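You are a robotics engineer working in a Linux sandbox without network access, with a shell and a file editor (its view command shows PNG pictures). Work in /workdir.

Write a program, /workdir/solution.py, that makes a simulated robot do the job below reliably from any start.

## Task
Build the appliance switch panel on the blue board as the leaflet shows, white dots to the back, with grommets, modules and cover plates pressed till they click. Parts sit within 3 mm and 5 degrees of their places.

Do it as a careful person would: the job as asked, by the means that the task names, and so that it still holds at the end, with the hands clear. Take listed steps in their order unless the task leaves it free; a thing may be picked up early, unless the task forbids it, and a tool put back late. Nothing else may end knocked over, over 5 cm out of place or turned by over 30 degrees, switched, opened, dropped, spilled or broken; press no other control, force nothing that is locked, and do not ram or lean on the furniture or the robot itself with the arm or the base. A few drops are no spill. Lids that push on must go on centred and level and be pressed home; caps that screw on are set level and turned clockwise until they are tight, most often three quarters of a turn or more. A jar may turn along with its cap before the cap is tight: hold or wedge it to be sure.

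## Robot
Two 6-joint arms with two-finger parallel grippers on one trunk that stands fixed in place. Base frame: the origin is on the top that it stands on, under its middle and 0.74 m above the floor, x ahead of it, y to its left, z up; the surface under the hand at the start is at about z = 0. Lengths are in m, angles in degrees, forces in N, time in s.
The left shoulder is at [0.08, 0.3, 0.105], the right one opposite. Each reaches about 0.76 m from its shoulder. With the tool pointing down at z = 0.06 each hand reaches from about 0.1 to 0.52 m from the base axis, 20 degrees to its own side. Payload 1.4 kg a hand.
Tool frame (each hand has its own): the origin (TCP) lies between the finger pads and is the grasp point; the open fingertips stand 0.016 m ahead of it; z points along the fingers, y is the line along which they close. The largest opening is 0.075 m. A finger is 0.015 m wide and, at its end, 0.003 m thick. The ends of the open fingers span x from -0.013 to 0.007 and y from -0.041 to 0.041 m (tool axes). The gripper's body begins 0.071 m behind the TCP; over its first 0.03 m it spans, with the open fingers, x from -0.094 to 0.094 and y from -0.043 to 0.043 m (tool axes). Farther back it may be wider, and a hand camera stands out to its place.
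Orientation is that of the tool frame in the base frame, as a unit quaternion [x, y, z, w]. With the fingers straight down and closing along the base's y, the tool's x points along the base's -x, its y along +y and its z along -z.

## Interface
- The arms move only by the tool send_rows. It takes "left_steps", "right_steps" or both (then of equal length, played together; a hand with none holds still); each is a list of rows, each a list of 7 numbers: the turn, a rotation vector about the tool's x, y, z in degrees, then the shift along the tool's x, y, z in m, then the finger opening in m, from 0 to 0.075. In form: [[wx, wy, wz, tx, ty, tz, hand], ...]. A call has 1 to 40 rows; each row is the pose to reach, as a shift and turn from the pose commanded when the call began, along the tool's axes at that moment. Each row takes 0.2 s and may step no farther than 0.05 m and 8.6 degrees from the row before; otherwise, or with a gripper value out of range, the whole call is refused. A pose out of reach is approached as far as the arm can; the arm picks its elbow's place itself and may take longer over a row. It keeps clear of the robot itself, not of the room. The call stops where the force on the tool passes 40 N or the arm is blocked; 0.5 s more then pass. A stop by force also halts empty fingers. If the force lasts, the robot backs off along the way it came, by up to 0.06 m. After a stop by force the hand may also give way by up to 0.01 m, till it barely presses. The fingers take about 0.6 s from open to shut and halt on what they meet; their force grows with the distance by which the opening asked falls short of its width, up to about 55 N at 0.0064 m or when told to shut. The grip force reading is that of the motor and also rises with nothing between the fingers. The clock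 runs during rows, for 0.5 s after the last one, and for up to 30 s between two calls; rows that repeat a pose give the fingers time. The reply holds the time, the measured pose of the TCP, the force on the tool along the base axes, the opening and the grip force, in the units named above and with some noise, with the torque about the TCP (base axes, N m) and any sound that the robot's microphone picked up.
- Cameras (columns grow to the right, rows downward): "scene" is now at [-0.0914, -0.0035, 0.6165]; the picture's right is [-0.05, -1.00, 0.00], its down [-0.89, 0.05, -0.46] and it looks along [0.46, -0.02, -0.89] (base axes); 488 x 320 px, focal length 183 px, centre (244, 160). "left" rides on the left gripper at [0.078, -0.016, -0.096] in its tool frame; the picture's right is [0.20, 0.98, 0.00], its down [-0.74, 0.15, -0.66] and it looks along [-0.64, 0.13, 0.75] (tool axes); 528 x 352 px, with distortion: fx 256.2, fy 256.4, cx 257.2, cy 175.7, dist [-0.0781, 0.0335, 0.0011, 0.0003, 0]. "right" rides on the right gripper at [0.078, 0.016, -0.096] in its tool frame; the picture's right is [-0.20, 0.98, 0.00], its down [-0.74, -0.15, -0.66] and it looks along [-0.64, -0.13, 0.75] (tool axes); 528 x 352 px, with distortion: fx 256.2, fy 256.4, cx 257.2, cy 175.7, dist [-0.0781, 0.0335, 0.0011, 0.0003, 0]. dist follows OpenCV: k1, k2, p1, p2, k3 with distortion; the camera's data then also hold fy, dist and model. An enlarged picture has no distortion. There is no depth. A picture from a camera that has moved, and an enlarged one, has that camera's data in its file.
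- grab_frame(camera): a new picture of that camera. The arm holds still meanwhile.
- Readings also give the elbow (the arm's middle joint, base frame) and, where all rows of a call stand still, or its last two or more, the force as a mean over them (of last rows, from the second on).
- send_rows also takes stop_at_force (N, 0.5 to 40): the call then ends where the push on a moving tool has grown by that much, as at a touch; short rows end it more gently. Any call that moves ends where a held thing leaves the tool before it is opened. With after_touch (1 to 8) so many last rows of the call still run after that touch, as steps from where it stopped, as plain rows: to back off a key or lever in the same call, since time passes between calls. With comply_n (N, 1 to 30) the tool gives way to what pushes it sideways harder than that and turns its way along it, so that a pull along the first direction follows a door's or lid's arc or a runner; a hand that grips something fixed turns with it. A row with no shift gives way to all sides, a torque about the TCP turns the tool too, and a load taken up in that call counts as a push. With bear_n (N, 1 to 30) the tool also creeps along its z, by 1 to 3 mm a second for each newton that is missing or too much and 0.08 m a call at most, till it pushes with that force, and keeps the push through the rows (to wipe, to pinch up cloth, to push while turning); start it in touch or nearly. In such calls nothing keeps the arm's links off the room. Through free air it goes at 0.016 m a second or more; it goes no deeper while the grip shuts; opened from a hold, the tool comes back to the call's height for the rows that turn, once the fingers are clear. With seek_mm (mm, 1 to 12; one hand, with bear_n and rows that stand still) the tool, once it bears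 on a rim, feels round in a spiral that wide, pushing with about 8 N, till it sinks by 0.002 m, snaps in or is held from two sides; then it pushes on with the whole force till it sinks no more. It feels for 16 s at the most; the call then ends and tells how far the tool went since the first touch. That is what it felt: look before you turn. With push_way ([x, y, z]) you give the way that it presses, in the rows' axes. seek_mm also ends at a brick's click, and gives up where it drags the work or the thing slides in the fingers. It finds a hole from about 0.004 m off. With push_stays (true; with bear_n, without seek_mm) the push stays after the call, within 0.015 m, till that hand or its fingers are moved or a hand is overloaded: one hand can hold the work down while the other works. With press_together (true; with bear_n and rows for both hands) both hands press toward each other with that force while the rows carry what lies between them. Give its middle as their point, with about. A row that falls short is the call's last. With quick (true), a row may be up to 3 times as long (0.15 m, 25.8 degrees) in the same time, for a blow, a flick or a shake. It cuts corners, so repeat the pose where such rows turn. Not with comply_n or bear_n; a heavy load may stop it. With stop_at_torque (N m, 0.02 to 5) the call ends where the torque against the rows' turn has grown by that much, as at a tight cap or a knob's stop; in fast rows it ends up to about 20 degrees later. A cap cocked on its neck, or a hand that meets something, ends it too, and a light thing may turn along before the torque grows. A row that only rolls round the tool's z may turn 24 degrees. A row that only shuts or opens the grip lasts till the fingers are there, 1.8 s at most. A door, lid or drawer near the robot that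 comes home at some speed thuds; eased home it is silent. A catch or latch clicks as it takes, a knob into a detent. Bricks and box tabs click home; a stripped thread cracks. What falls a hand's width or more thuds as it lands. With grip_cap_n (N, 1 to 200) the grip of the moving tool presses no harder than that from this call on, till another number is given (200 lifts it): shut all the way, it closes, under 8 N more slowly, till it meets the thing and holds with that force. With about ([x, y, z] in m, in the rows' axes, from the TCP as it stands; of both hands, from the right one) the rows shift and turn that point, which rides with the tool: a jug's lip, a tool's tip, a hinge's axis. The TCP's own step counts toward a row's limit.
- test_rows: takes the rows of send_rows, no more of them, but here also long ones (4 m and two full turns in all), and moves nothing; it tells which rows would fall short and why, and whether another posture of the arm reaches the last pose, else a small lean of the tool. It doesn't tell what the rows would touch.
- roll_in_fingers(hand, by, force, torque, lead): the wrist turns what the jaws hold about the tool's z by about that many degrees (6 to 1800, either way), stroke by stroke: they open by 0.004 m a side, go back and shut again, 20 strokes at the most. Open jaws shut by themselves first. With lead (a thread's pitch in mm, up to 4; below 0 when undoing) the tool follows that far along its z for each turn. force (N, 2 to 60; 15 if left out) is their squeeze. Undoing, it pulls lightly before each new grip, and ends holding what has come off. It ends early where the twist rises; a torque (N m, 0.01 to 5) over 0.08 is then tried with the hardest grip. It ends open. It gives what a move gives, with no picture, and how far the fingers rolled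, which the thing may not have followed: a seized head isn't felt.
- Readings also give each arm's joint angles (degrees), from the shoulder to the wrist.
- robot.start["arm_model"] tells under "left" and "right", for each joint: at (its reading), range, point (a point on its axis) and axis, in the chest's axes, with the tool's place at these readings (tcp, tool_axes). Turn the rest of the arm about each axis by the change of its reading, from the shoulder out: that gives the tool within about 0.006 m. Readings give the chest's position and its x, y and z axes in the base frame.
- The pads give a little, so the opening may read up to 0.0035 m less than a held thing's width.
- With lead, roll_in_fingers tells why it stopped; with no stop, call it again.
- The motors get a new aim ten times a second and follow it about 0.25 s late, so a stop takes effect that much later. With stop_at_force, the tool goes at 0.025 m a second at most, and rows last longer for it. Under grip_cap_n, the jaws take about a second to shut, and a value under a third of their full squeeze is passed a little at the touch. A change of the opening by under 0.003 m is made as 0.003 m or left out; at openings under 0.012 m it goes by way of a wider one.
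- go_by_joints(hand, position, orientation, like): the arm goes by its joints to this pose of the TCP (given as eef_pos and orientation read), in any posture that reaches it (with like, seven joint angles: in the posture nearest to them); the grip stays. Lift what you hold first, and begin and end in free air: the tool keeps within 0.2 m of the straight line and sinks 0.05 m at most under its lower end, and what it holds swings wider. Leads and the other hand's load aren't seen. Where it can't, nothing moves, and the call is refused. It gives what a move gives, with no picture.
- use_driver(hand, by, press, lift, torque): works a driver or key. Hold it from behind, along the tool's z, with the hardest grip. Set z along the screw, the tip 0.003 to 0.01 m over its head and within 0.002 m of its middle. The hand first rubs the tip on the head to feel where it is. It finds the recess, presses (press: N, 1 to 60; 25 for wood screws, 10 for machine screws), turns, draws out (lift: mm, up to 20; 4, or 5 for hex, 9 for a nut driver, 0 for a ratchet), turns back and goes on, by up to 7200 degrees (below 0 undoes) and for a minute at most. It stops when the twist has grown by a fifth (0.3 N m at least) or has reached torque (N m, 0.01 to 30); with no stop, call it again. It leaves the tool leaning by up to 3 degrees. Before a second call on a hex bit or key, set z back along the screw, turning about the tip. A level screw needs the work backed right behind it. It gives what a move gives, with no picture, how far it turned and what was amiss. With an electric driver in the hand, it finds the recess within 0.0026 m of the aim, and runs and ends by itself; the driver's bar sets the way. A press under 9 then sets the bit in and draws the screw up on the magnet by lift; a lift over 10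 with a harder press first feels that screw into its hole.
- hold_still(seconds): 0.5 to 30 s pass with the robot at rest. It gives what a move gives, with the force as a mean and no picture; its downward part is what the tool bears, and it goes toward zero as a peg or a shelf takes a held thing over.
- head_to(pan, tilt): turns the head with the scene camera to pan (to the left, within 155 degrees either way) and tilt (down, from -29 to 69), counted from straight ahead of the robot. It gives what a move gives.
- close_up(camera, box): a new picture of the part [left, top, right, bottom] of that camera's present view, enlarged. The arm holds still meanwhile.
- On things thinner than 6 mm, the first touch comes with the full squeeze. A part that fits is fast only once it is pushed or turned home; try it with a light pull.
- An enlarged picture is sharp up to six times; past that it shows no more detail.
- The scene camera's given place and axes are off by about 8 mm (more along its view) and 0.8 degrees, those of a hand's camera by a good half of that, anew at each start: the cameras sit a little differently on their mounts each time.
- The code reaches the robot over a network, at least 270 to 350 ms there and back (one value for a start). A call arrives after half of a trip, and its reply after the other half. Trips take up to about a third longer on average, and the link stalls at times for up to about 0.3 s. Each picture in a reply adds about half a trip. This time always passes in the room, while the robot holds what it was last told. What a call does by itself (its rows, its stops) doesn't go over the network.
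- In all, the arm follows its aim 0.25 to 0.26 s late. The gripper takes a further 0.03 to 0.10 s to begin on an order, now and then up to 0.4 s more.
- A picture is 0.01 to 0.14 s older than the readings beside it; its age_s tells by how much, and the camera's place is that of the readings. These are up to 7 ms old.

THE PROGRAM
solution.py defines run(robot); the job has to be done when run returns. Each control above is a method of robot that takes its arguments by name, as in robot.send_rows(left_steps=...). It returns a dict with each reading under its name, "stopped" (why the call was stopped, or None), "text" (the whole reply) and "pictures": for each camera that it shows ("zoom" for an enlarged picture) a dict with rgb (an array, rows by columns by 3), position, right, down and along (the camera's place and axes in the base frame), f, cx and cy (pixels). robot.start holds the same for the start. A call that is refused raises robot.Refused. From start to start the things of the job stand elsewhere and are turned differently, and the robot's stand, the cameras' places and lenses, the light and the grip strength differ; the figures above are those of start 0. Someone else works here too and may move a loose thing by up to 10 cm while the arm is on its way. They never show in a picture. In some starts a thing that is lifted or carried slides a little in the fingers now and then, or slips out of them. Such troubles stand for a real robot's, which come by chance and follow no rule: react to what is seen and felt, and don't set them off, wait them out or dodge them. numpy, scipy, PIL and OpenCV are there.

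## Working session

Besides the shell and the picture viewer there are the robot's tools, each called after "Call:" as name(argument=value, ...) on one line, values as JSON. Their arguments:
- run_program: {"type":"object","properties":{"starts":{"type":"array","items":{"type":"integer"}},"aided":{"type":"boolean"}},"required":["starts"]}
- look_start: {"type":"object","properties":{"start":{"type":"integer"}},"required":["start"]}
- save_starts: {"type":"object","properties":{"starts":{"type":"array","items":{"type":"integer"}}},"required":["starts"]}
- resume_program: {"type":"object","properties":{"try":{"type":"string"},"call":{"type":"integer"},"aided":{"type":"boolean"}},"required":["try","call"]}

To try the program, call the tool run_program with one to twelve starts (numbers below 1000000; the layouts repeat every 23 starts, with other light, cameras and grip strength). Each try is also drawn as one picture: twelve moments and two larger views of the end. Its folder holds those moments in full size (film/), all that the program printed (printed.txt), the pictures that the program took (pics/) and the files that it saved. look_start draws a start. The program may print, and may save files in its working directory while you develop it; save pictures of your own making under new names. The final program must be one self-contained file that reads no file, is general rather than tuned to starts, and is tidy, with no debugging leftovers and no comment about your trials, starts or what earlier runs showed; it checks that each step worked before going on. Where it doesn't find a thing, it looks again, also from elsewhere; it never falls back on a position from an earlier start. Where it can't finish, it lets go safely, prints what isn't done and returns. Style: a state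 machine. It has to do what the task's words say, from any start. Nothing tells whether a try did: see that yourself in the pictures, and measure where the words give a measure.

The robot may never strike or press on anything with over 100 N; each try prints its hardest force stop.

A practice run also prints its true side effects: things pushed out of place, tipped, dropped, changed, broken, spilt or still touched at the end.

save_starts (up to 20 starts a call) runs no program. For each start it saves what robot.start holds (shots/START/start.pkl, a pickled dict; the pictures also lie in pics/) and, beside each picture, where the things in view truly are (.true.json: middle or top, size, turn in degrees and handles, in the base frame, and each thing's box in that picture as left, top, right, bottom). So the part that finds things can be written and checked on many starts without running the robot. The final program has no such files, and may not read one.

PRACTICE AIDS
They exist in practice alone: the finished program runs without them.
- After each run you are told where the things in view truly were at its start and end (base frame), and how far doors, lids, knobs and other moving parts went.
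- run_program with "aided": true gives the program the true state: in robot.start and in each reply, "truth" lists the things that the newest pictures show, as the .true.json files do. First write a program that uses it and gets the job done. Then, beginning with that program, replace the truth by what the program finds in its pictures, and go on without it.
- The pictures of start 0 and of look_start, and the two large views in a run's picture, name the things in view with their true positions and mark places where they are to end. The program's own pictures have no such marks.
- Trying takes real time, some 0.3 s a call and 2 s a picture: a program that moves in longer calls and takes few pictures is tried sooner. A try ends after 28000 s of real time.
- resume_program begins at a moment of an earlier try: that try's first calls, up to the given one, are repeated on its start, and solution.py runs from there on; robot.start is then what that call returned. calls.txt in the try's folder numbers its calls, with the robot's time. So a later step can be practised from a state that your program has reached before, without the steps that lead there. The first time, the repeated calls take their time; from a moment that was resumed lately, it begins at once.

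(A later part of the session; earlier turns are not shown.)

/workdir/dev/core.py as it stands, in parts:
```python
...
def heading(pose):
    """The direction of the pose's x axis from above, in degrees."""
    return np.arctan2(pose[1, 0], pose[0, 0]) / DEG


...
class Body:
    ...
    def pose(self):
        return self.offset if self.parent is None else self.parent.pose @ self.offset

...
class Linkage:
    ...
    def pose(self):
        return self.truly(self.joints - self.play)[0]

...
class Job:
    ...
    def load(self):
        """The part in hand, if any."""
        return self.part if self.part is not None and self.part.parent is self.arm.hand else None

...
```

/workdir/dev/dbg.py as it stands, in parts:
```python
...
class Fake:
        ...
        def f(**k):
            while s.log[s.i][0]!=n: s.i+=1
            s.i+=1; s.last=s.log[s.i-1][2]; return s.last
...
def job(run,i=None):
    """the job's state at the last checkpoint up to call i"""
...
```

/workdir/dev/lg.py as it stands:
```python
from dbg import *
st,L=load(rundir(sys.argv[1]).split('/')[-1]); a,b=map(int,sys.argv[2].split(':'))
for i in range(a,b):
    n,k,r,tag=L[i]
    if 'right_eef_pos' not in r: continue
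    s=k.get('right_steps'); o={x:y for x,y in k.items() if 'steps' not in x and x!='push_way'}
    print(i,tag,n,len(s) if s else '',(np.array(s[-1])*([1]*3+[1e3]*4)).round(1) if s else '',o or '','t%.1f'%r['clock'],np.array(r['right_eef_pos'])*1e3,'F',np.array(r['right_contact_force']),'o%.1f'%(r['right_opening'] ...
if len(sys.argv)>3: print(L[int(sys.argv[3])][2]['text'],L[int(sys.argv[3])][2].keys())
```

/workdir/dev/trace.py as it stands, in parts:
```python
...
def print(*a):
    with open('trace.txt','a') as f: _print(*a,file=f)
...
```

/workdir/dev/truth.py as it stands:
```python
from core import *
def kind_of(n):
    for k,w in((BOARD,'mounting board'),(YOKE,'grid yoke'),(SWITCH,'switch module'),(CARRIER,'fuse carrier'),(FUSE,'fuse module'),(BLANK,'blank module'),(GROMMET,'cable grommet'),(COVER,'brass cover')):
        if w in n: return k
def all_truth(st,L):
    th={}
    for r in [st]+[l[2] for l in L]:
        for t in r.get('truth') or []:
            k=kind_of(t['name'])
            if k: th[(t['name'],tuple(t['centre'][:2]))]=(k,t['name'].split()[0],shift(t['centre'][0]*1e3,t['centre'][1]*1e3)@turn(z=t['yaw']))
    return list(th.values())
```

View /workdir/runs/025_start17/film.png

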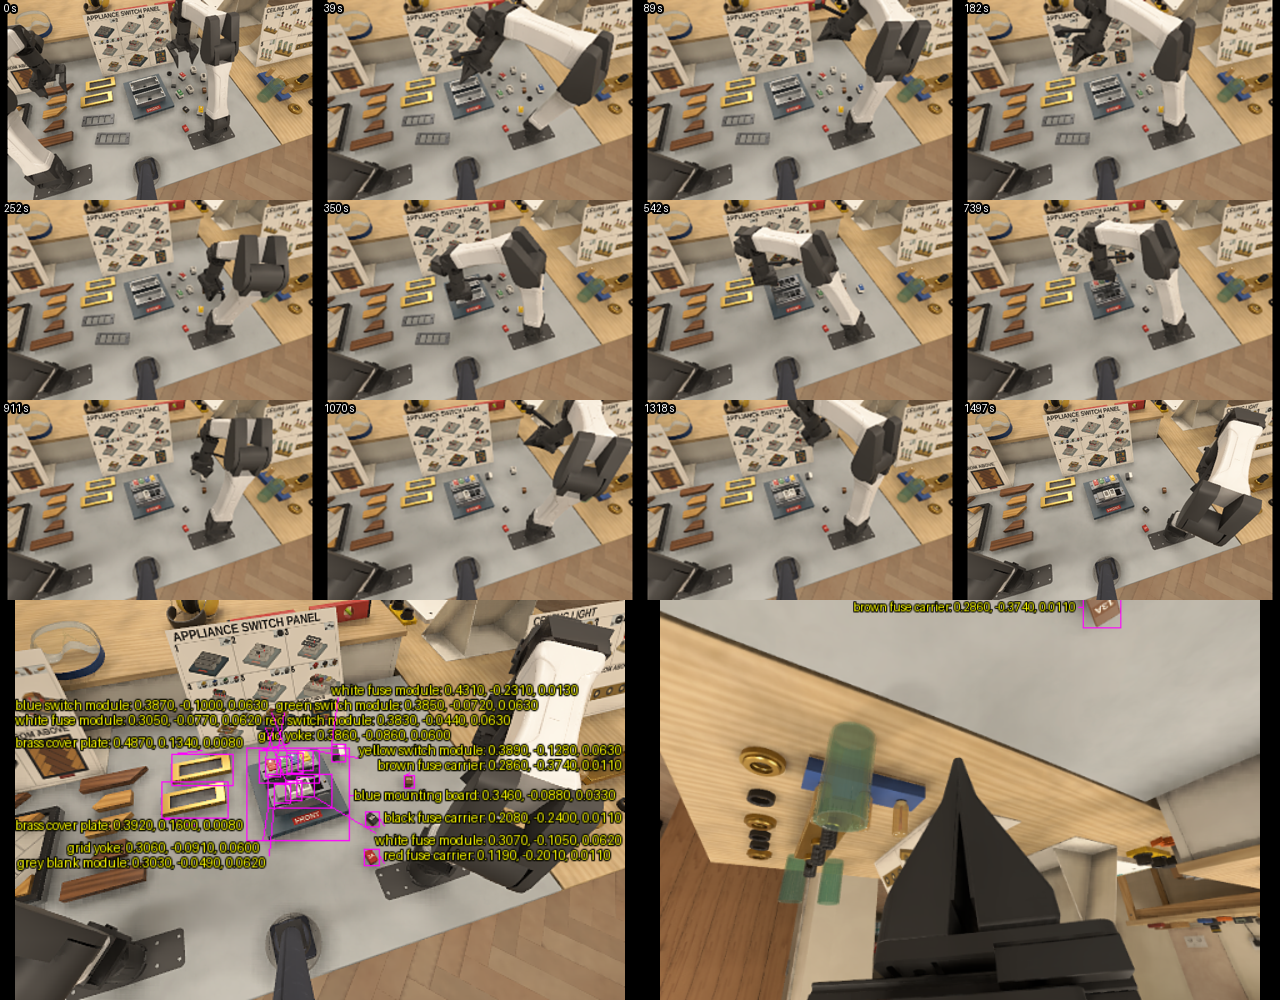

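```bash
cd /workdir/dev; cat > t12.py <<'E'
from lay import *
def mock(J):
    class R:
        Refused=KeyError
        def test_rows(s,**k): return dict(text='')
    J.robot=J.fitter.robot=J.helper.robot=R()
if __name__=='__main__':
    J=job('025:0',200); W=J.world; mock(J)
    for t in W.things: print(t,np.r_[t.pose[:3,3],heading(t.pose)].round(),t.found,t.parent is None)
    st,L=load('025_start0')
    for i in range(44,82,4): print(i,L[i][0],L[i][2]['text'][:260])
    st,L=load('025_start6')
    for i in range(52,136,8): print(i,L[i][0],len(L[i][1].get('right_steps',[])),L[i][2]['text'][:260])
E
python3 t12.py
```

```text
slate board [ 318. -138.    0.  -93.] True True
white leaflet [ 547. -137.    0.  -90.] True True
black grommet [ 358. -140.   18.  147.] True False
black grommet [ 117. -364.    0.  180.] True True
steel yoke [ 283.  117.    1. -114.] True True
steel yoke [ 126.    6.   -0. -109.] True True
red switch [ 395. -344.   -0.  -95.] True True
green switch [ 287. -282.    0. -110.] True True
blue switch [ 468. -419.    0. -119.] True True
yellow switch [ 280. -396.    0.  -89.] True True
grey blank [ 399. -278.   -0.  -84.] True True
white fuse [ 330. -347.   -0.  -93.] True True
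white fuse [ 366. -427.    0. -102.] True True
white fuse [ 320. -491.   -0.  -93.] True True
brown carrier [ 153. -268.   -0.  -90.] True True
black carrier [ 146. -199.   -0.  -94.] True True
red carrier [ 222. -283.   -0.  -90.] True True
brass cover [402.  79.  -0. -84.] True True
brass cover [493. 122.  -0. -90.] True True
44 test_rows right hand would fall short: row 11, 12, 13 (row 11: the arm would meet the robot's body; short by 0.006 m and 0.0 degrees; another posture of the arm reaches the last pose)
48 test_rows right hand would fall short: row 10, 11, 12, 13 (row 10: the arm would meet the robot's body; short by 0.003 m and 0.0 degrees; another posture of the arm reaches the last pose)
52 test_rows right hand would fall short: row 12 (row 12: the arm would meet the robot's body; short by 0.007 m and 0.0 degrees; another posture of the arm reaches the last pose)
56 test_rows right hand would fall short: row 11, 12, 13 (row 11: the arm would meet the robot's body; short by 0.014 m and 0.0 degrees; another posture of the arm reaches the last pose)
60 test_rows right hand would fall short: row 11, 12, 13 (row 11: the arm would meet the robot's body; short by 0.005 m and 0.0 degrees; another posture of the arm reaches the last pose)
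64 test_rows right hand would fall short: row 12 (row 12: the arm would meet the robot's body; short by 0.005 m and 0.0 degrees; another posture of the arm reaches the last pose)
68 test_rows right hand would fall short: row 11, 12, 13, 14 (row 11: the arm would meet the robot's body; short by 0.018 m and 0.0 degrees; no clear posture reaches the last pose from here; it does with the tool turned by [0.0, 15.0, 0.0] degrees about the base axes)
72 test_rows right hand would fall short: row 11, 12, 13 (row 11: the arm would meet the robot's body; short by 0.006 m and 0.0 degrees; another posture of the arm reaches the last pose)
76 test_rows right hand would fall short: row 10, 11, 12, 13 (row 10: the arm would meet the robot's body; short by 0.003 m and 0.0 degrees; another posture of the arm reaches the last pose)
80 test_rows right hand would fall short: row 12 (row 12: the arm would meet the robot's body; short by 0.007 m and 0.0 degrees; another posture of the arm reaches the last pose)
52 close_up 0 3.96 times; it has an f, cx and cy of its own
60 test_rows 30 right hand would fall short: row 25 (row 25: joint 6 at its end (1 is at the shoulder); short by 0.011 m and 215.0 degrees; another posture of the arm reaches the last pose)
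68 test_rows 30 right hand would fall short: row 25 (row 25: joint 6 at its end (1 is at the shoulder); short by 0.01 m and 216.0 degrees; another posture of the arm reaches the last pose)
76 test_rows 30 right hand would fall short: row 25 (row 25: joint 4, 6 at its end (1 is at the shoulder); short by 0.011 m and 216.0 degrees; another posture of the arm reaches the last pose)
84 test_rows 29 right hand would fall short: row 25 (row 25: joint 6 at its end (1 is at the shoulder); short by 0.011 m and 215.0 degrees; another posture of the arm reaches the last pose)
92 test_rows 30 right hand would fall short: row 25 (row 25: joint 4 at its end (1 is at the shoulder); short by 0.012 m and 245.0 degrees; another posture of the arm reaches the last pose)
100 test_rows 30 right hand would fall short: row 25 (row 25: joint 4 at its end (1 is at the shoulder); short by 0.013 m and 254.0 degrees; another posture of the arm reaches the last pose)
108 test_rows 29 right hand would fall short: row 25 (row 25: joint 6 at its end (1 is at the shoulder); short by 0.011 m and 215.0 degrees; another posture of the arm reaches the last pose)
116 test_rows 29 right hand would fall short: row 25 (row 25: joint 4, 6 at its end (1 is at the shoulder); short by 0.011 m and 215.0 degrees; another posture of the arm reaches the last pose)
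124 test_rows 30 right hand would fall short: row 25 (row 25: joint 4 at its end (1 is at the shoulder); short by 0.012 m and 255.0 degrees; another posture of the arm reaches the last pose)
132 test_rows 29 right hand would fall short: row 25 (row 25: joint 4 at its end (1 is at the shoulder); short by 0.012 m and 265.0 degrees; another posture of the arm reaches the last pose)
```

```bash
cd /workdir/dev; cat ov.py; sed -n '/^\[696 /,/^\[779 /p' ../runs/025_start13/trace.txt | cut -c1-150;  sed -n '/^\[718 /,/^\[774 /p' ../runs/025_start1/trace.txt | cut -c1-150
```

```text
"""ov.py run cols scale idx... : overlays the last fit of each shape on these pictures"""
from dbg import *
F=fits(sys.argv[1]); ims=[]
for a in sys.argv[4:]:
    i,_,nm=a.partition('/'); G=[f for f in F if f['i']==int(i) and(not nm or f['shape']==nm)]; v=View(G[0]['pic']); im=None
    for f in {(f['shape'],tuple((f['pose'][:3,3]/12).round())):f for f in G}.values():
        im=draw(v,[(shape_of(f['shape']),f['r'].pose)],f['sc'],im=im); print(i,f['by'],f['shape'],'sup %.2f share %.2f'%(f['r'].support,f['r'].share),to_twist(inv(f['pose'])@f['r'].pose)*U)
    cv2.putText(im,i,(4,40),0,1.4,(255,0,255),3); ims.append(im)
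mont(ims,int(sys.argv[2]),float(sys.argv[3]))
[696 t1108] choose 
[696 t1108] approach brass cover at [386.  75.  -0.] side 0 lean 11
[710 t1131] grasp 
[713 t1134] carry open 58.5 in hand [ 1.97  0.5   0.1  -0.38 -0.88 -1.59]
[714 t1140] align 
     714 [-0.1   0.8  -0.06 -1.35 -1.32 39.86] F [ 2.9  0.5 -0.6] [0.82 0.7  0.62]
     717 [ 0.24  0.11  0.12 -1.01 -1.52 22.13] F [ 1.1  0.2 -0.4] [0.9  0.9  0.61]
     720 [ 0.15 -0.1  -0.27 -1.1  -0.83 16.94] F [1.9 0.6 0.3] [0.81 0.67 0.59]
     723 [-0.13  0.39  0.21 -2.94  0.5  14.46] F [-1.  -0.1 -1.3] [0.9  0.68 0.58]
     727 [ 0.17 -0.02  0.17  0.44 -0.09 15.92] F [ 1.   1.  -0.7] [0.88 0.79 0.6 ]
[728 t1158] insert 
     735 [-0.32 -1.   -0.41  0.03 -2.31  4.87] F [-0.5 -0.2  1.5] [0.88 0.68 0.55]
INSERT: the brass cover has jammed
[736 t1171] recover 
[737 t1174] search 
   missing []
[737 t1174] choose 
[737 t1174] carry open 58.5 in hand [0. 0. 0. 0. 0. 0.]
[738 t1176] align 
     738 [-0.04 -0.06  0.18 -1.32  0.52 42.96] F [-0.2  0.7 -0.1] [0.83 0.72 0.64]
     740 [ 0.03 -0.08  0.36  1.01 -0.57 25.79] F [ 0.1  0.2 -0.3] [0.9  0.84 0.63]
     746 [ 0.19 -0.2   0.23  0.14 -0.06 17.92] F [-0.2 -1.  -0.9] [0.9  0.87 0.6 ]
[747 t1187] insert 
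     752 [-0.49 -0.05 -0.19 -0.23 -1.07  5.33] F [-0.8 -0.1  1.6] [0.89 0.63 0.55]
INSERT: the brass cover has jammed
[753 t1196] recover 
[754 t1199] search 
   missing []
[754 t1199] choose 
[754 t1199] carry open 58.5 in hand [0. 0. 0. 0. 0. 0.]
[755 t1201] align 
     755 [-0.35  0.67 -0.12 -2.67 -1.7  40.44] F [1.4 1.3 0.5] [0.82 0.77 0.62]
     758 [ 0.21 -0.18  0.16 -0.49 -0.38 24.22] F [ 0.6 -0.3 -0.6] [0.88 0.87 0.59]
     761 [-0.08  0.31  0.05 -5.88 -0.33 16.85] F [ 0.4  0.1 -1.1] [0.84 0.72 0.59]
     768 [ 0.56 -0.48  0.56 -4.74 -2.2  17.22] F [-0.4 -0.6  0.3] [0.86 0.73 0.61]
     772 [ 0.17 -0.2   0.06 -3.75 -1.74 15.55] F [-1.1 -1.2  0.1] [0.85 0.59 0.59]
[773 t1225] insert 
     777 [-0.26 -0.26 -0.32 -2.9  -0.15 13.86] F [-1.  -0.1  1.6] [0.81 0.68 0.6 ]
INSERT: the brass cover has jammed
[778 t1232] recover 
[779 t1235] search 
[718 t1208] choose 
[718 t1208] approach brass cover at [362. 121.  -0.] side 180 lean 10
[727 t1223] grasp 
[731 t1228] carry open 58.6 in hand [-0.36 -0.02 -0.04 -0.1   0.41 -0.95]
[732 t1236] align 
     732 [-0.9   0.08 -0.32 -2.12 -0.42 39.07] F [1.9 1.5 0.2] [0.89 0.77 0.65]
     734 [-0.26 -0.63  0.17  1.14  0.26 26.61] F [0.  0.4 0.6] [0.87 0.75 0.64]
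     736 [-0.    0.38 -0.09 -0.24 -0.47 18.12] F [-0.1  0.9  0.1] [0.8  0.79 0.68]
[737 t1241] insert 
     741 [ 0.66 -1.   -0.16  0.7   0.3  11.04] F [ 0.6 -0.6  4. ] [0.85 0.   0.74]
INSERT: the brass cover has jammed
[742 t1249] recover 
[743 t1252] search 
   missing []
[743 t1252] choose 
[743 t1252] carry open 58.6 in hand [0. 0. 0. 0. 0. 0.]
[744 t1255] align 
     744 [-0.38 -0.   -0.39  0.62 -1.86 42.59] F [-0.3 -0.1  0.3] [0.92 0.92 0.64]
     746 [-0.11 -0.76 -0.49 -1.49 -0.77 24.33] F [-0.3 -0.9  0.8] [0.71 0.76 0.64]
     748 [-0.22  0.42  0.47  0.3   0.97 22.21] F [0.3 0.5 0.4] [0.81 0.88 0.71]
     750 [ 0.11  0.47  0.22  0.17  0.43 15.18] F [ 2.   1.1 -0.3] [0.86 0.8  0.75]
[751 t1264] insert 
     755 [ 0.18 -0.88 -0.07  1.79  0.35 11.37] F [0.5 0.4 2.5] [0.84 0.   0.76]
INSERT: the brass cover has jammed
[756 t1271] recover 
[757 t1274] search 
   missing []
[757 t1274] choose 
[757 t1274] carry open 58.6 in hand [0. 0. 0. 0. 0. 0.]
[758 t1276] align 
     758 [-0.19 -0.26 -0.16 -0.62 -0.14 41.15] F [ 1.1  0.5 -0.5] [0.87 0.44 0.66]
     760 [-0.29  0.05 -0.22 -0.52  0.07 25.06] F [ 1.7 -0.4  1. ] [0.87 0.85 0.66]
     762 [-0.28  0.24 -0.03 -1.04 -0.43 15.56] F [ 1.1 -0.1 -1.2] [0.8  0.95 0.7 ]
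[763 t1281] insert 
     767 [-0.02 -0.04  0.15 -0.64 -0.11  0.85] F [0.  0.6 2.3] [0.91 0.   0.78]
[768 t1289] press 
   >> 770 heard: snap
[772 t1299] release F [11]
[774 t1302] check 
```

```bash
cd /workdir/dev; python3 ov.py 025:13 2 1.5 727 735 746 752; python3 lg.py 025:13 719:736; python3 lg.py 025:1 735:742
```

```text
727 fit<track board sup 0.88 share 0.11 [-0.16 -0.15 -0.11 -0.64 -0.62  0.02]
727 fit<track yoke sup 0.67 share 0.14 [-0.68  0.45  0.22 -0.27  4.26 -1.19]
727 fit<track cover sup 0.60 share 0.80 [-0.1   0.08  0.05  0.01  0.01 -0.14]
735 fit<track board sup 0.90 share 0.11 [-0.27  0.02 -0.23  0.98  0.11 -0.27]
735 fit<track yoke sup 0.82 share 0.06 [-0.09  0.13  0.43 -0.71 -0.11  0.96]
735 fit<track cover sup 0.58 share 0.75 [-1.63  0.21  0.09 -0.04 -0.32  0.68]
746 fit<track board sup 0.90 share 0.11 [-0.03 -0.15  0.08 -0.05 -0.12 -0.25]
746 fit<track yoke sup 0.87 share 0.09 [ 0.06  0.03 -0.06 -0.01 -0.03  0.  ]
746 fit<track cover sup 0.59 share 0.80 [-0.21 -0.02  0.04  0.02  0.01 -0.1 ]
752 fit<track board sup 0.85 share 0.12 [-0.41  0.07 -0.3  -0.25  0.24  0.52]
752 fit<track yoke sup 0.71 share 0.06 [ 0.21  0.22  0.15 -0.52  0.02  0.76]
752 fit<track cover sup 0.58 share 0.75 [-1.55  0.13  0.02 -0.02 -0.3   0.71]
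719 align send_rows 3 [-0.5  0.2 -0.3  1.   1.3  3.4  0. ]  t1148.4 [ 353.9 -138.3   92.5] F [1.9 0.6 0.3] o58.5 g 54.2 
721 align send_rows 3 [-0.1  0.1 -0.3 -0.8 -1.1  0.7  0. ]  t1151.0 [ 353.7 -138.3   89.5] F [-1.2 -0.6 -1.3] o58.5 g 53.5 
722 align send_rows 3 [ 0.4 -0.3  0.  -1.2 -0.5 -2.1  0. ]  t1152.5 [ 354.1 -137.2   90.7] F [-1.  -0.1 -1.3] o58.5 g 54.0 
724 align send_rows 3 [ 0.4 -0.1  0.1  0.1 -2.9 -2.   0. ]  t1155.2 [ 357.4 -136.3   94.5] F [-1.   0.4 -1.4] o58.5 g 54.2 
725 align send_rows 3 [-0.1  0.2  0.2  2.9  1.4  1.2  0. ]  t1156.6 [ 356.1 -138.    91.3] F [ 0.4  0.9 -0.8] o58.5 g 54.6 
726 align send_rows 3 [ 0.2 -0.   0.1  0.5  0.2 -1.5  0. ]  t1158.1 [ 356.3 -138.6   91.8] F [ 1.   1.  -0.7] o58.5 g 53.8 
728 insert send_rows 4 [0.  0.2 0.2 1.2 0.8 6.3 0. ]  t1160.8 [ 355.7 -138.3   86.7] F [ 1.  -0.4 -0.6] o58.5 g 53.5 
729 insert send_rows 3 [-0.6 -0.  -0.3 -0.5  1.6  1.3  0. ]  t1162.3 [ 354.8 -139.2   86.8] F [ 0.5  0.5 -0.7] o58.5 g 53.9 
730 insert send_rows 3 [0.  0.1 0.3 0.7 0.2 5.8 0. ]  t1163.8 [ 354.7 -138.7   82.5] F [1.6 1.  0.2] o58.5 g 52.9 
731 insert send_rows 4 [ 0.1 -0.1 -0.3  0.8  0.5  6.   0. ]  t1165.5 [ 354.8 -138.5   81.9] F [ 0.7 -0.1  5.3] o58.5 g 54.1 
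732 insert send_rows 3 [-0.5  0.  -0.2  0.2  1.1  5.5  0. ]  t1167.0 [ 354.7 -138.9   80.9] F [-2.6  0.2  4.4] o58.5 g 53.4 
733 insert send_rows 3 [-1.1 -0.2  0.  -0.4  1.   4.6  0. ]  t1168.5 [ 354.7 -138.9   80.7] F [-2.3 -1.6  7.2] o58.5 g 54.1 
734 insert send_rows 6 [  0.8   0.6   0.5   3.3   1.5 -11.5   0. ]  t1170.6 [ 354.9 -139.5   81.4] F [-0.5 -0.2  1.5] o58.5 g 54.1 
735 align send_rows 3 [ 0.6  0.3  0.3 -2.5 -0.6  9.7  0. ]  t1241.0 [ 331.2 -154.3   92.8] F [-0.1  0.9  0.1] o58.6 g 53.1 
737 insert send_rows 5 [-0.4  0.  -0.2 -1.4  0.5  8.5  0. ]  t1244.1 [ 331.8 -154.4   85.7] F [ 1.1 -0.4  1.4] o58.6 g 52.7 
738 insert send_rows 4 [-0.1 -0.4 -0.1 -1.2 -0.1  5.9  0. ]  t1245.7 [ 331.5 -153.3   85.5] F [ 1.6 -0.9  5.3] o58.6 g 53.0 
739 insert send_rows 3 [ 0.2 -0.3 -0.1 -1.1 -0.6  5.7  0. ]  t1247.2 [ 331.4 -153.4   85.4] F [-2.2 -2.9  7.1] o58.6 g 53.1 
740 insert send_rows 5 [ 0.1 -0.9  0.5 -2.6 -3.2 -7.3  0. ]  t1249.1 [ 331.5 -154.    86. ] F [ 0.6 -0.6  4. ] o58.6 g 53.0 
```

View /workdir/pics/m.png

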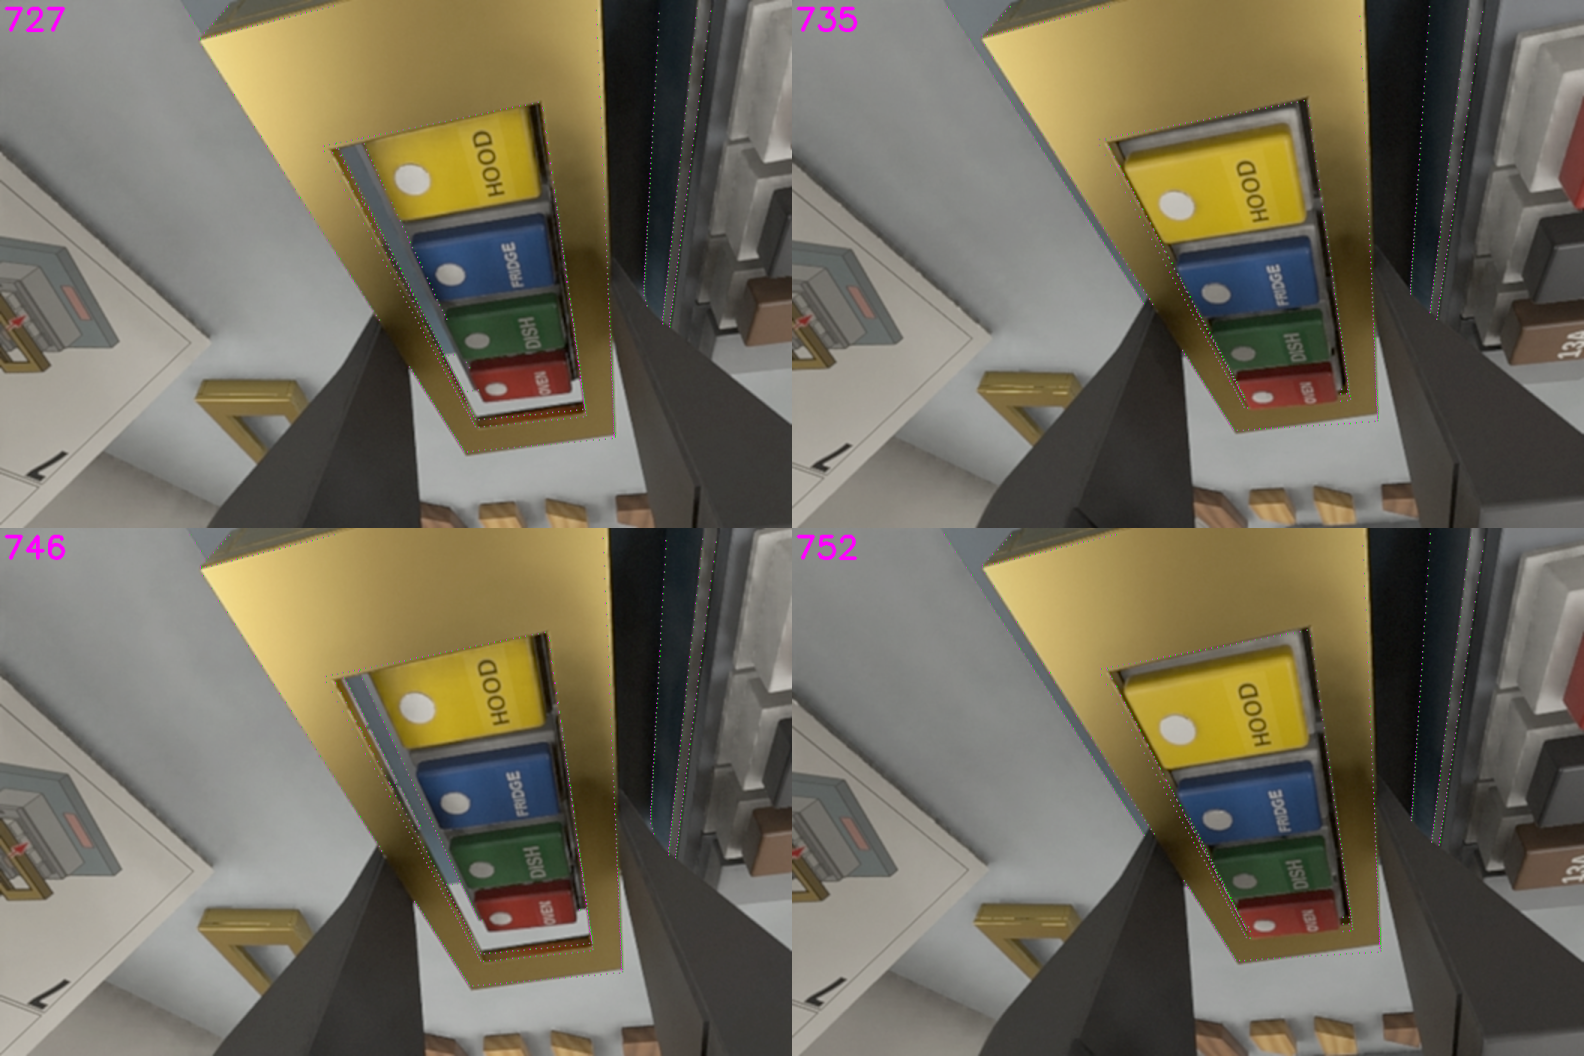

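```bash
cd /workdir/dev; python3 - <<'E'
from dbg import *
st,L=load('025_start14')
for i in range(736,len(L)):
    r=L[i][2]; print(i,L[i][0],r.get('right_joint angles'),r.get('right_eef_pos'),r.get('right_contact_force'),r['stopped'])
for i in range(686,694):
    r=L[i][2]; print(i,L[i][0],r.get('right_joint angles'),r.get('right_eef_pos'),r.get('right_contact_force'),r['stopped'])
st,L=load('025_start1')
for i in range(676,716):
    r=L[i][2]
    if L[i][0]=='send_rows': print(i,L[i][3],r.get('right_joint angles'),r.get('right_eef_pos'),r.get('right_contact_force'),r['right_opening'])
E
python3 sh.py 025:1 3 1 677:718
```

```text
736 send_rows [22.3, 9.2, 0.0, 101.5, 60.4, 73.0, -64.7] [0.3631, -0.164, 0.0903] [-0.8, -0.3, -1.3] None
737 send_rows [37.0, 59.7, 0.0, 28.6, 73.1, 98.7, 33.7] [0.487, 0.0203, 0.0643] [-3.5, -3.5, -1.4] None
738 close_up None None None None
739 send_rows [37.0, 65.2, 0.0, 20.5, 75.1, 98.4, 33.7] [0.4948, 0.0273, 0.0534] [-1.8, -2.0, 1.4] None
740 send_rows [36.8, 65.6, 0.0, 21.9, 75.8, 98.3, 33.4] [0.4902, 0.0212, 0.0419] [-0.4, 0.4, -0.3] None
741 send_rows [36.8, 66.8, 0.0, 18.9, 76.9, 98.5, 33.4] [0.4928, 0.0225, 0.0447] [1.0, 1.5, 0.4] None
742 close_up None None None None
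686 close_up None None None None
687 send_rows [47.1, 62.6, 0.0, 22.7, 78.4, 77.6, -37.8] [0.4126, 0.0935, 0.0643] [-1.9, -2.8, -0.6] None
688 close_up None None None None
689 close_up None None None None
690 send_rows [47.2, 63.2, 0.0, 20.9, 78.9, 78.0, -37.6] [0.4145, 0.0949, 0.0665] [0.3, -0.6, -0.5] None
691 send_rows [45.7, 55.9, 0.0, 37.4, 73.1, 77.2, -39.9] [0.4101, 0.0722, 0.0558] [-0.1, -0.4, -0.3] None
692 close_up None None None None
693 close_up None None None None
676 recover [22.0, 28.4, 0.0, 69.0, 79.2, 86.8, -56.3] [0.4282, -0.1805, 0.122] [-0.9, -0.1, -0.3] 0.0317
677 approach [41.3, 59.7, 0.0, 31.4, 66.7, 106.6, 35.4] [0.4897, 0.0468, 0.0573] [-1.5, -1.7, -0.8] 0.0317
679 approach [41.0, 61.8, 0.0, 31.3, 64.0, 107.0, 35.5] [0.4992, 0.0503, 0.0412] [0.3, 0.0, 0.1] 0.0317
680 approach [40.7, 61.8, 0.0, 32.2, 63.2, 107.0, 35.3] [0.5018, 0.0474, 0.037] [-0.3, 0.0, 0.1] 0.0317
682 approach [39.7, 65.6, 0.0, 28.8, 62.8, 106.5, 34.1] [0.5131, 0.0451, 0.0191] [-5.0, -2.7, -0.1] 0.0317
683 approach [39.7, 66.9, 0.0, 25.8, 64.3, 106.5, 34.1] [0.514, 0.0464, 0.0216] [-1.7, -1.2, -0.3] 0.0317
684 approach [39.8, 66.6, 0.0, 27.3, 63.5, 106.5, 34.2] [0.5124, 0.0469, 0.0172] [0.1, 1.1, 2.5] 0.0317
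685 approach [39.9, 65.2, 0.0, 30.1, 61.8, 106.5, 34.6] [0.5116, 0.0475, 0.0173] [1.6, 0.4, -0.3] 0.0317
686 approach [40.0, 65.4, 0.0, 29.1, 62.5, 106.3, 34.4] [0.5111, 0.0483, 0.0201] [-1.4, -0.3, 0.1] 0.0317
688 grasp [40.1, 66.7, 0.0, 25.9, 64.9, 106.4, 34.5] [0.5099, 0.0487, 0.0229] [-0.6, -0.1, 0.5] 0.02
689 grasp [40.0, 64.1, 0.0, 30.4, 62.9, 106.3, 34.6] [0.5079, 0.0461, 0.0249] [4.4, 4.0, -1.7] 0.02
690 grasp [40.1, 65.6, 0.0, 24.7, 65.9, 106.4, 34.6] [0.5106, 0.0492, 0.0378] [-0.4, -0.4, -0.8] 0.02
691 grasp [40.0, 64.1, 0.0, 30.2, 62.6, 106.4, 34.6] [0.509, 0.0474, 0.0261] [-3.9, -3.1, -1.8] 0.02
692 grasp [40.1, 64.6, 0.0, 26.3, 64.7, 106.4, 34.2] [0.5114, 0.05, 0.0403] [0.1, 0.2, -0.1] 0.02
693 grasp [40.2, 64.5, 0.0, 29.0, 63.5, 106.7, 34.4] [0.5084, 0.0477, 0.0279] [-2.6, -2.7, -0.9] 0.02
694 grasp [40.2, 64.8, 0.0, 27.5, 64.1, 106.6, 34.4] [0.5103, 0.0488, 0.0327] [0.0, 0.0, -0.6] 0.02
697 recover [40.2, 65.6, 0.0, 27.2, 64.9, 106.7, 34.4] [0.5078, 0.0464, 0.0254] [0.0, 0.1, -1.0] 0.02
698 carry [50.3, 32.6, 0.0, 83.8, 38.6, 101.2, 22.4] [0.3746, 0.0535, 0.0373] [0.7, 1.6, -0.6] 0.0198
700 set_down [50.3, 32.9, 0.0, 85.8, 35.4, 100.9, 22.0] [0.3756, 0.0558, 0.0272] [-0.9, 0.2, 0.3] 0.0198
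701 set_down [50.5, 32.9, 0.0, 85.8, 35.4, 101.0, 22.1] [0.3742, 0.057, 0.0272] [0.6, 1.1, -1.1] 0.0198
702 set_down [50.4, 32.9, 0.0, 85.8, 35.2, 100.3, 22.0] [0.3736, 0.0582, 0.027] [-0.9, -0.4, -1.6] 0.0198
703 set_down [50.4, 32.9, 0.0, 85.7, 35.3, 100.7, 22.1] [0.375, 0.0577, 0.0279] [1.1, 0.1, -0.4] 0.0198
704 set_down [50.3, 33.3, 0.0, 85.8, 35.1, 100.6, 22.1] [0.3752, 0.0572, 0.0248] [-1.5, -1.9, -1.0] 0.0198
705 set_down [50.3, 33.5, 0.0, 85.8, 34.7, 100.7, 22.1] [0.3763, 0.0576, 0.0238] [-0.1, -0.1, -0.3] 0.0198
706 set_down [50.2, 33.4, 0.0, 86.5, 33.9, 100.7, 22.3] [0.3761, 0.0575, 0.0213] [1.0, 1.0, 1.9] 0.0198
707 set_down [50.2, 33.3, 0.0, 86.7, 33.7, 100.6, 22.3] [0.3761, 0.0574, 0.0212] [0.5, 0.7, 0.1] 0.0198
708 set_down [50.2, 33.3, 0.0, 86.7, 33.8, 100.7, 22.2] [0.3762, 0.057, 0.0212] [-1.1, -0.6, -0.9] 0.0198
709 set_down [50.2, 33.3, 0.0, 86.7, 33.8, 100.7, 22.2] [0.3759, 0.0572, 0.0212] [-0.3, 0.8, 0.0] 0.0198
710 set_down [50.2, 33.3, 0.0, 86.6, 33.8, 100.7, 22.2] [0.3764, 0.0575, 0.0217] [-0.3, 0.2, 0.5] 0.0318
711 set_down [50.5, 30.5, 0.0, 87.4, 36.2, 100.7, 22.4] [0.3684, 0.0516, 0.037] [-1.1, -1.5, -0.8] 0.0318
712 set_down [51.1, 30.3, 0.0, 87.3, 36.9, 100.9, 23.0] [0.3631, 0.0531, 0.0381] [0.1, -0.6, -1.2] 0.0318
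713 set_down [51.1, 29.9, 0.0, 87.2, 36.8, 100.8, 22.9] [0.3646, 0.054, 0.0425] [-0.9, -0.3, -0.8] 0.0318
714 search [27.9, 14.0, 0.0, 65.8, 81.2, 60.5, 86.3] [0.3357, -0.0178, 0.2765] [-1.9, -1.3, -2.1] 0.0318
715 search [27.9, 14.0, 0.0, 65.8, 81.2, 60.2, 86.6] [0.3356, -0.0177, 0.2772] [0.1, -0.4, -0.6] 0.0
8
```

View /workdir/pics/m.png

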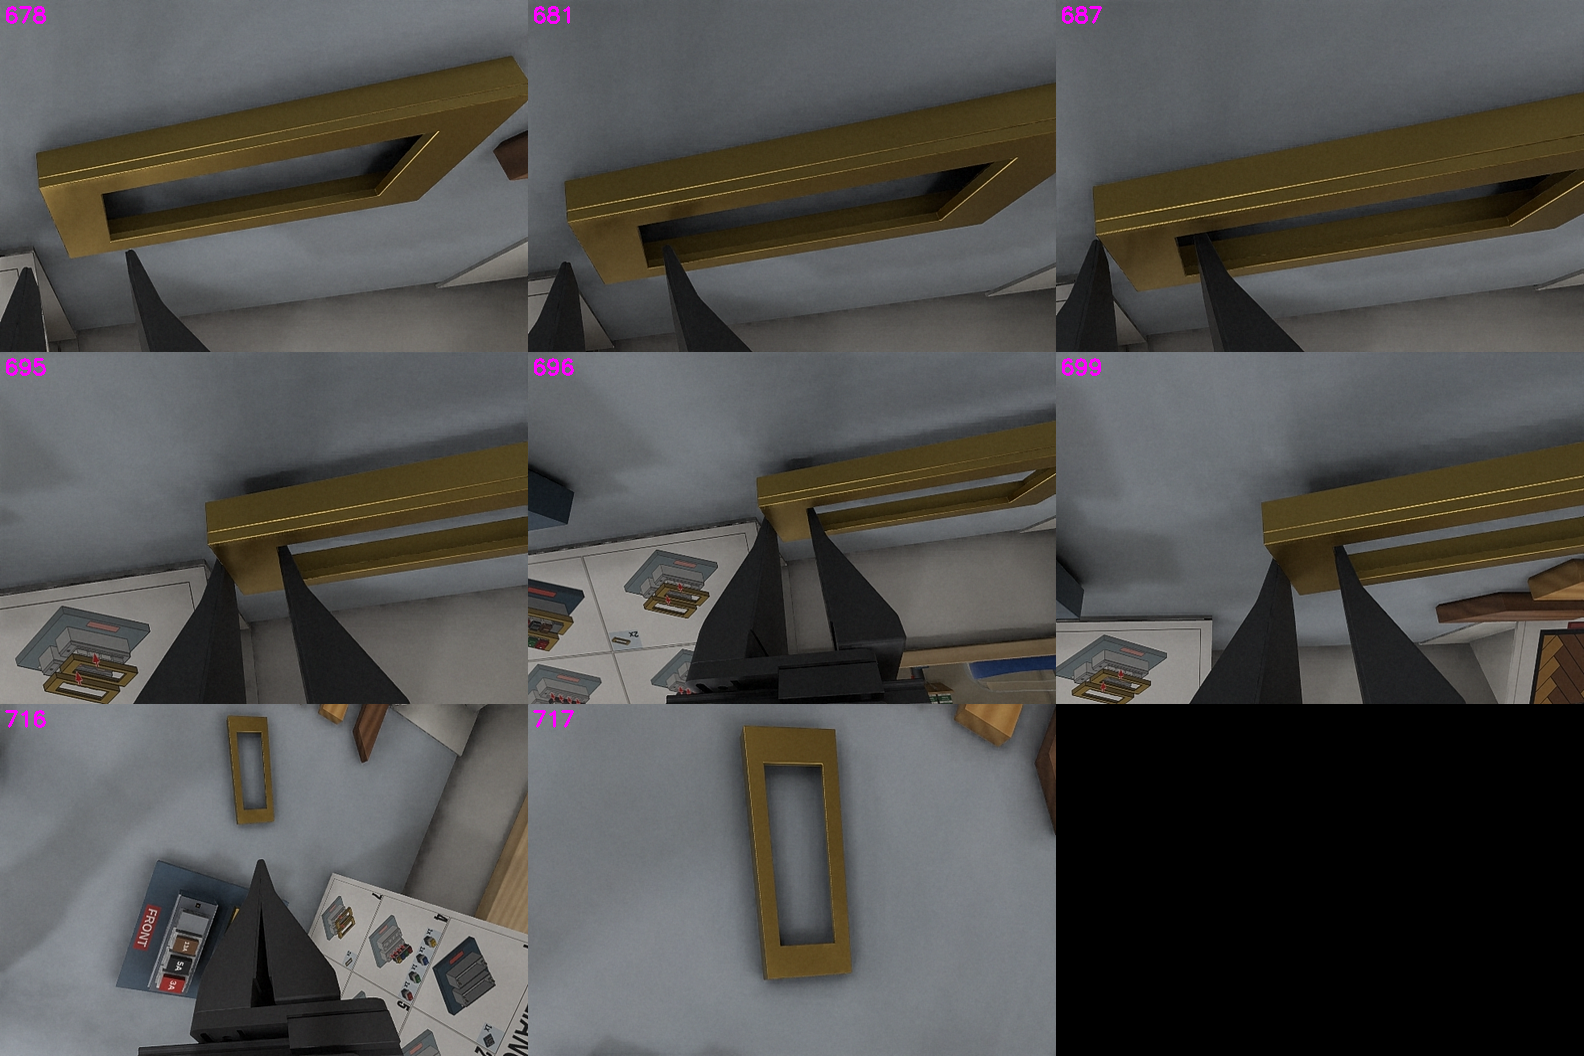

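```bash
cd /workdir/dev; python3 - <<'E'
from dbg import *
for run in ('025_start13','025_start17','025_start1','025_start14'):
    st,L=load(run); out=[]
    for i,(n,k,r,tag) in enumerate(L):
        if tag=='release' and L[i-1][3]!='release':
            nxt=[j for j in range(i,min(i+8,len(L))) if 'left the tool' in str(L[j][2]['stopped'])]
            out.append('%.1f>%.1f(%.1f)%s'%(L[i-1][2]['right_opening']*1e3,r['right_opening']*1e3,k['right_steps'][0][6]*1e3,'!!' if nxt else ''))
    print(' '.join(out))
E
```

```text
24.6>30.6(31.0) 24.2>31.0(31.0) 49.5>54.3(54.5) 49.5>54.3(54.5) 35.2>40.3(40.2) 35.0>41.6(40.0)!! 35.2>40.0(40.2) 35.2>40.0(40.2) 35.2>40.0(40.2) 35.2>40.0(40.2) 35.2>40.0(40.2) 35.2>40.0(40.2) 27.9>33.0(32.9) 27.9>33.0(32.9) 27.9>33.0(32.9)
25.8>30.7(31.0) 25.2>31.0(31.0) 49.3>54.5(54.3) 49.3>54.5(54.3) 35.1>40.0(40.1) 35.1>40.0(40.1) 35.1>40.0(40.1) 40.6>45.8(45.6) 35.1>40.0(40.1) 35.1>41.5(40.1)!! 35.1>40.0(40.1)
24.2>31.0(31.0) 25.8>30.7(31.0) 49.4>54.4(54.4) 49.4>54.4(54.4) 41.0>45.9(46.0) 38.6>43.4(43.6) 35.0>41.4(40.0)!! 35.0>40.0(40.0) 35.0>40.3(40.0) 35.2>40.2(40.2) 35.2>40.2(40.2) 35.0>40.2(40.0) 28.0>33.0(33.0) 28.0>33.0(33.0) 28.2>33.1(33.2) 58.6>63.7(63.6)!! 58.6>63.7(63.6)
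24.1>31.4(31.0) 25.7>30.7(31.0) 49.5>54.5(54.5) 49.5>54.5(54.5) 40.6>45.5(45.6) 35.0>40.3(40.0) 35.0>39.9(40.0) 38.3>43.2(43.3) 40.6>45.5(45.6) 40.6>45.5(45.6) 40.6>45.5(45.6) 35.3>40.3(40.3) 28.1>33.0(33.1) 28.1>33.0(33.1) 28.1>33.0(33.1) 58.4>63.4(63.4)
```

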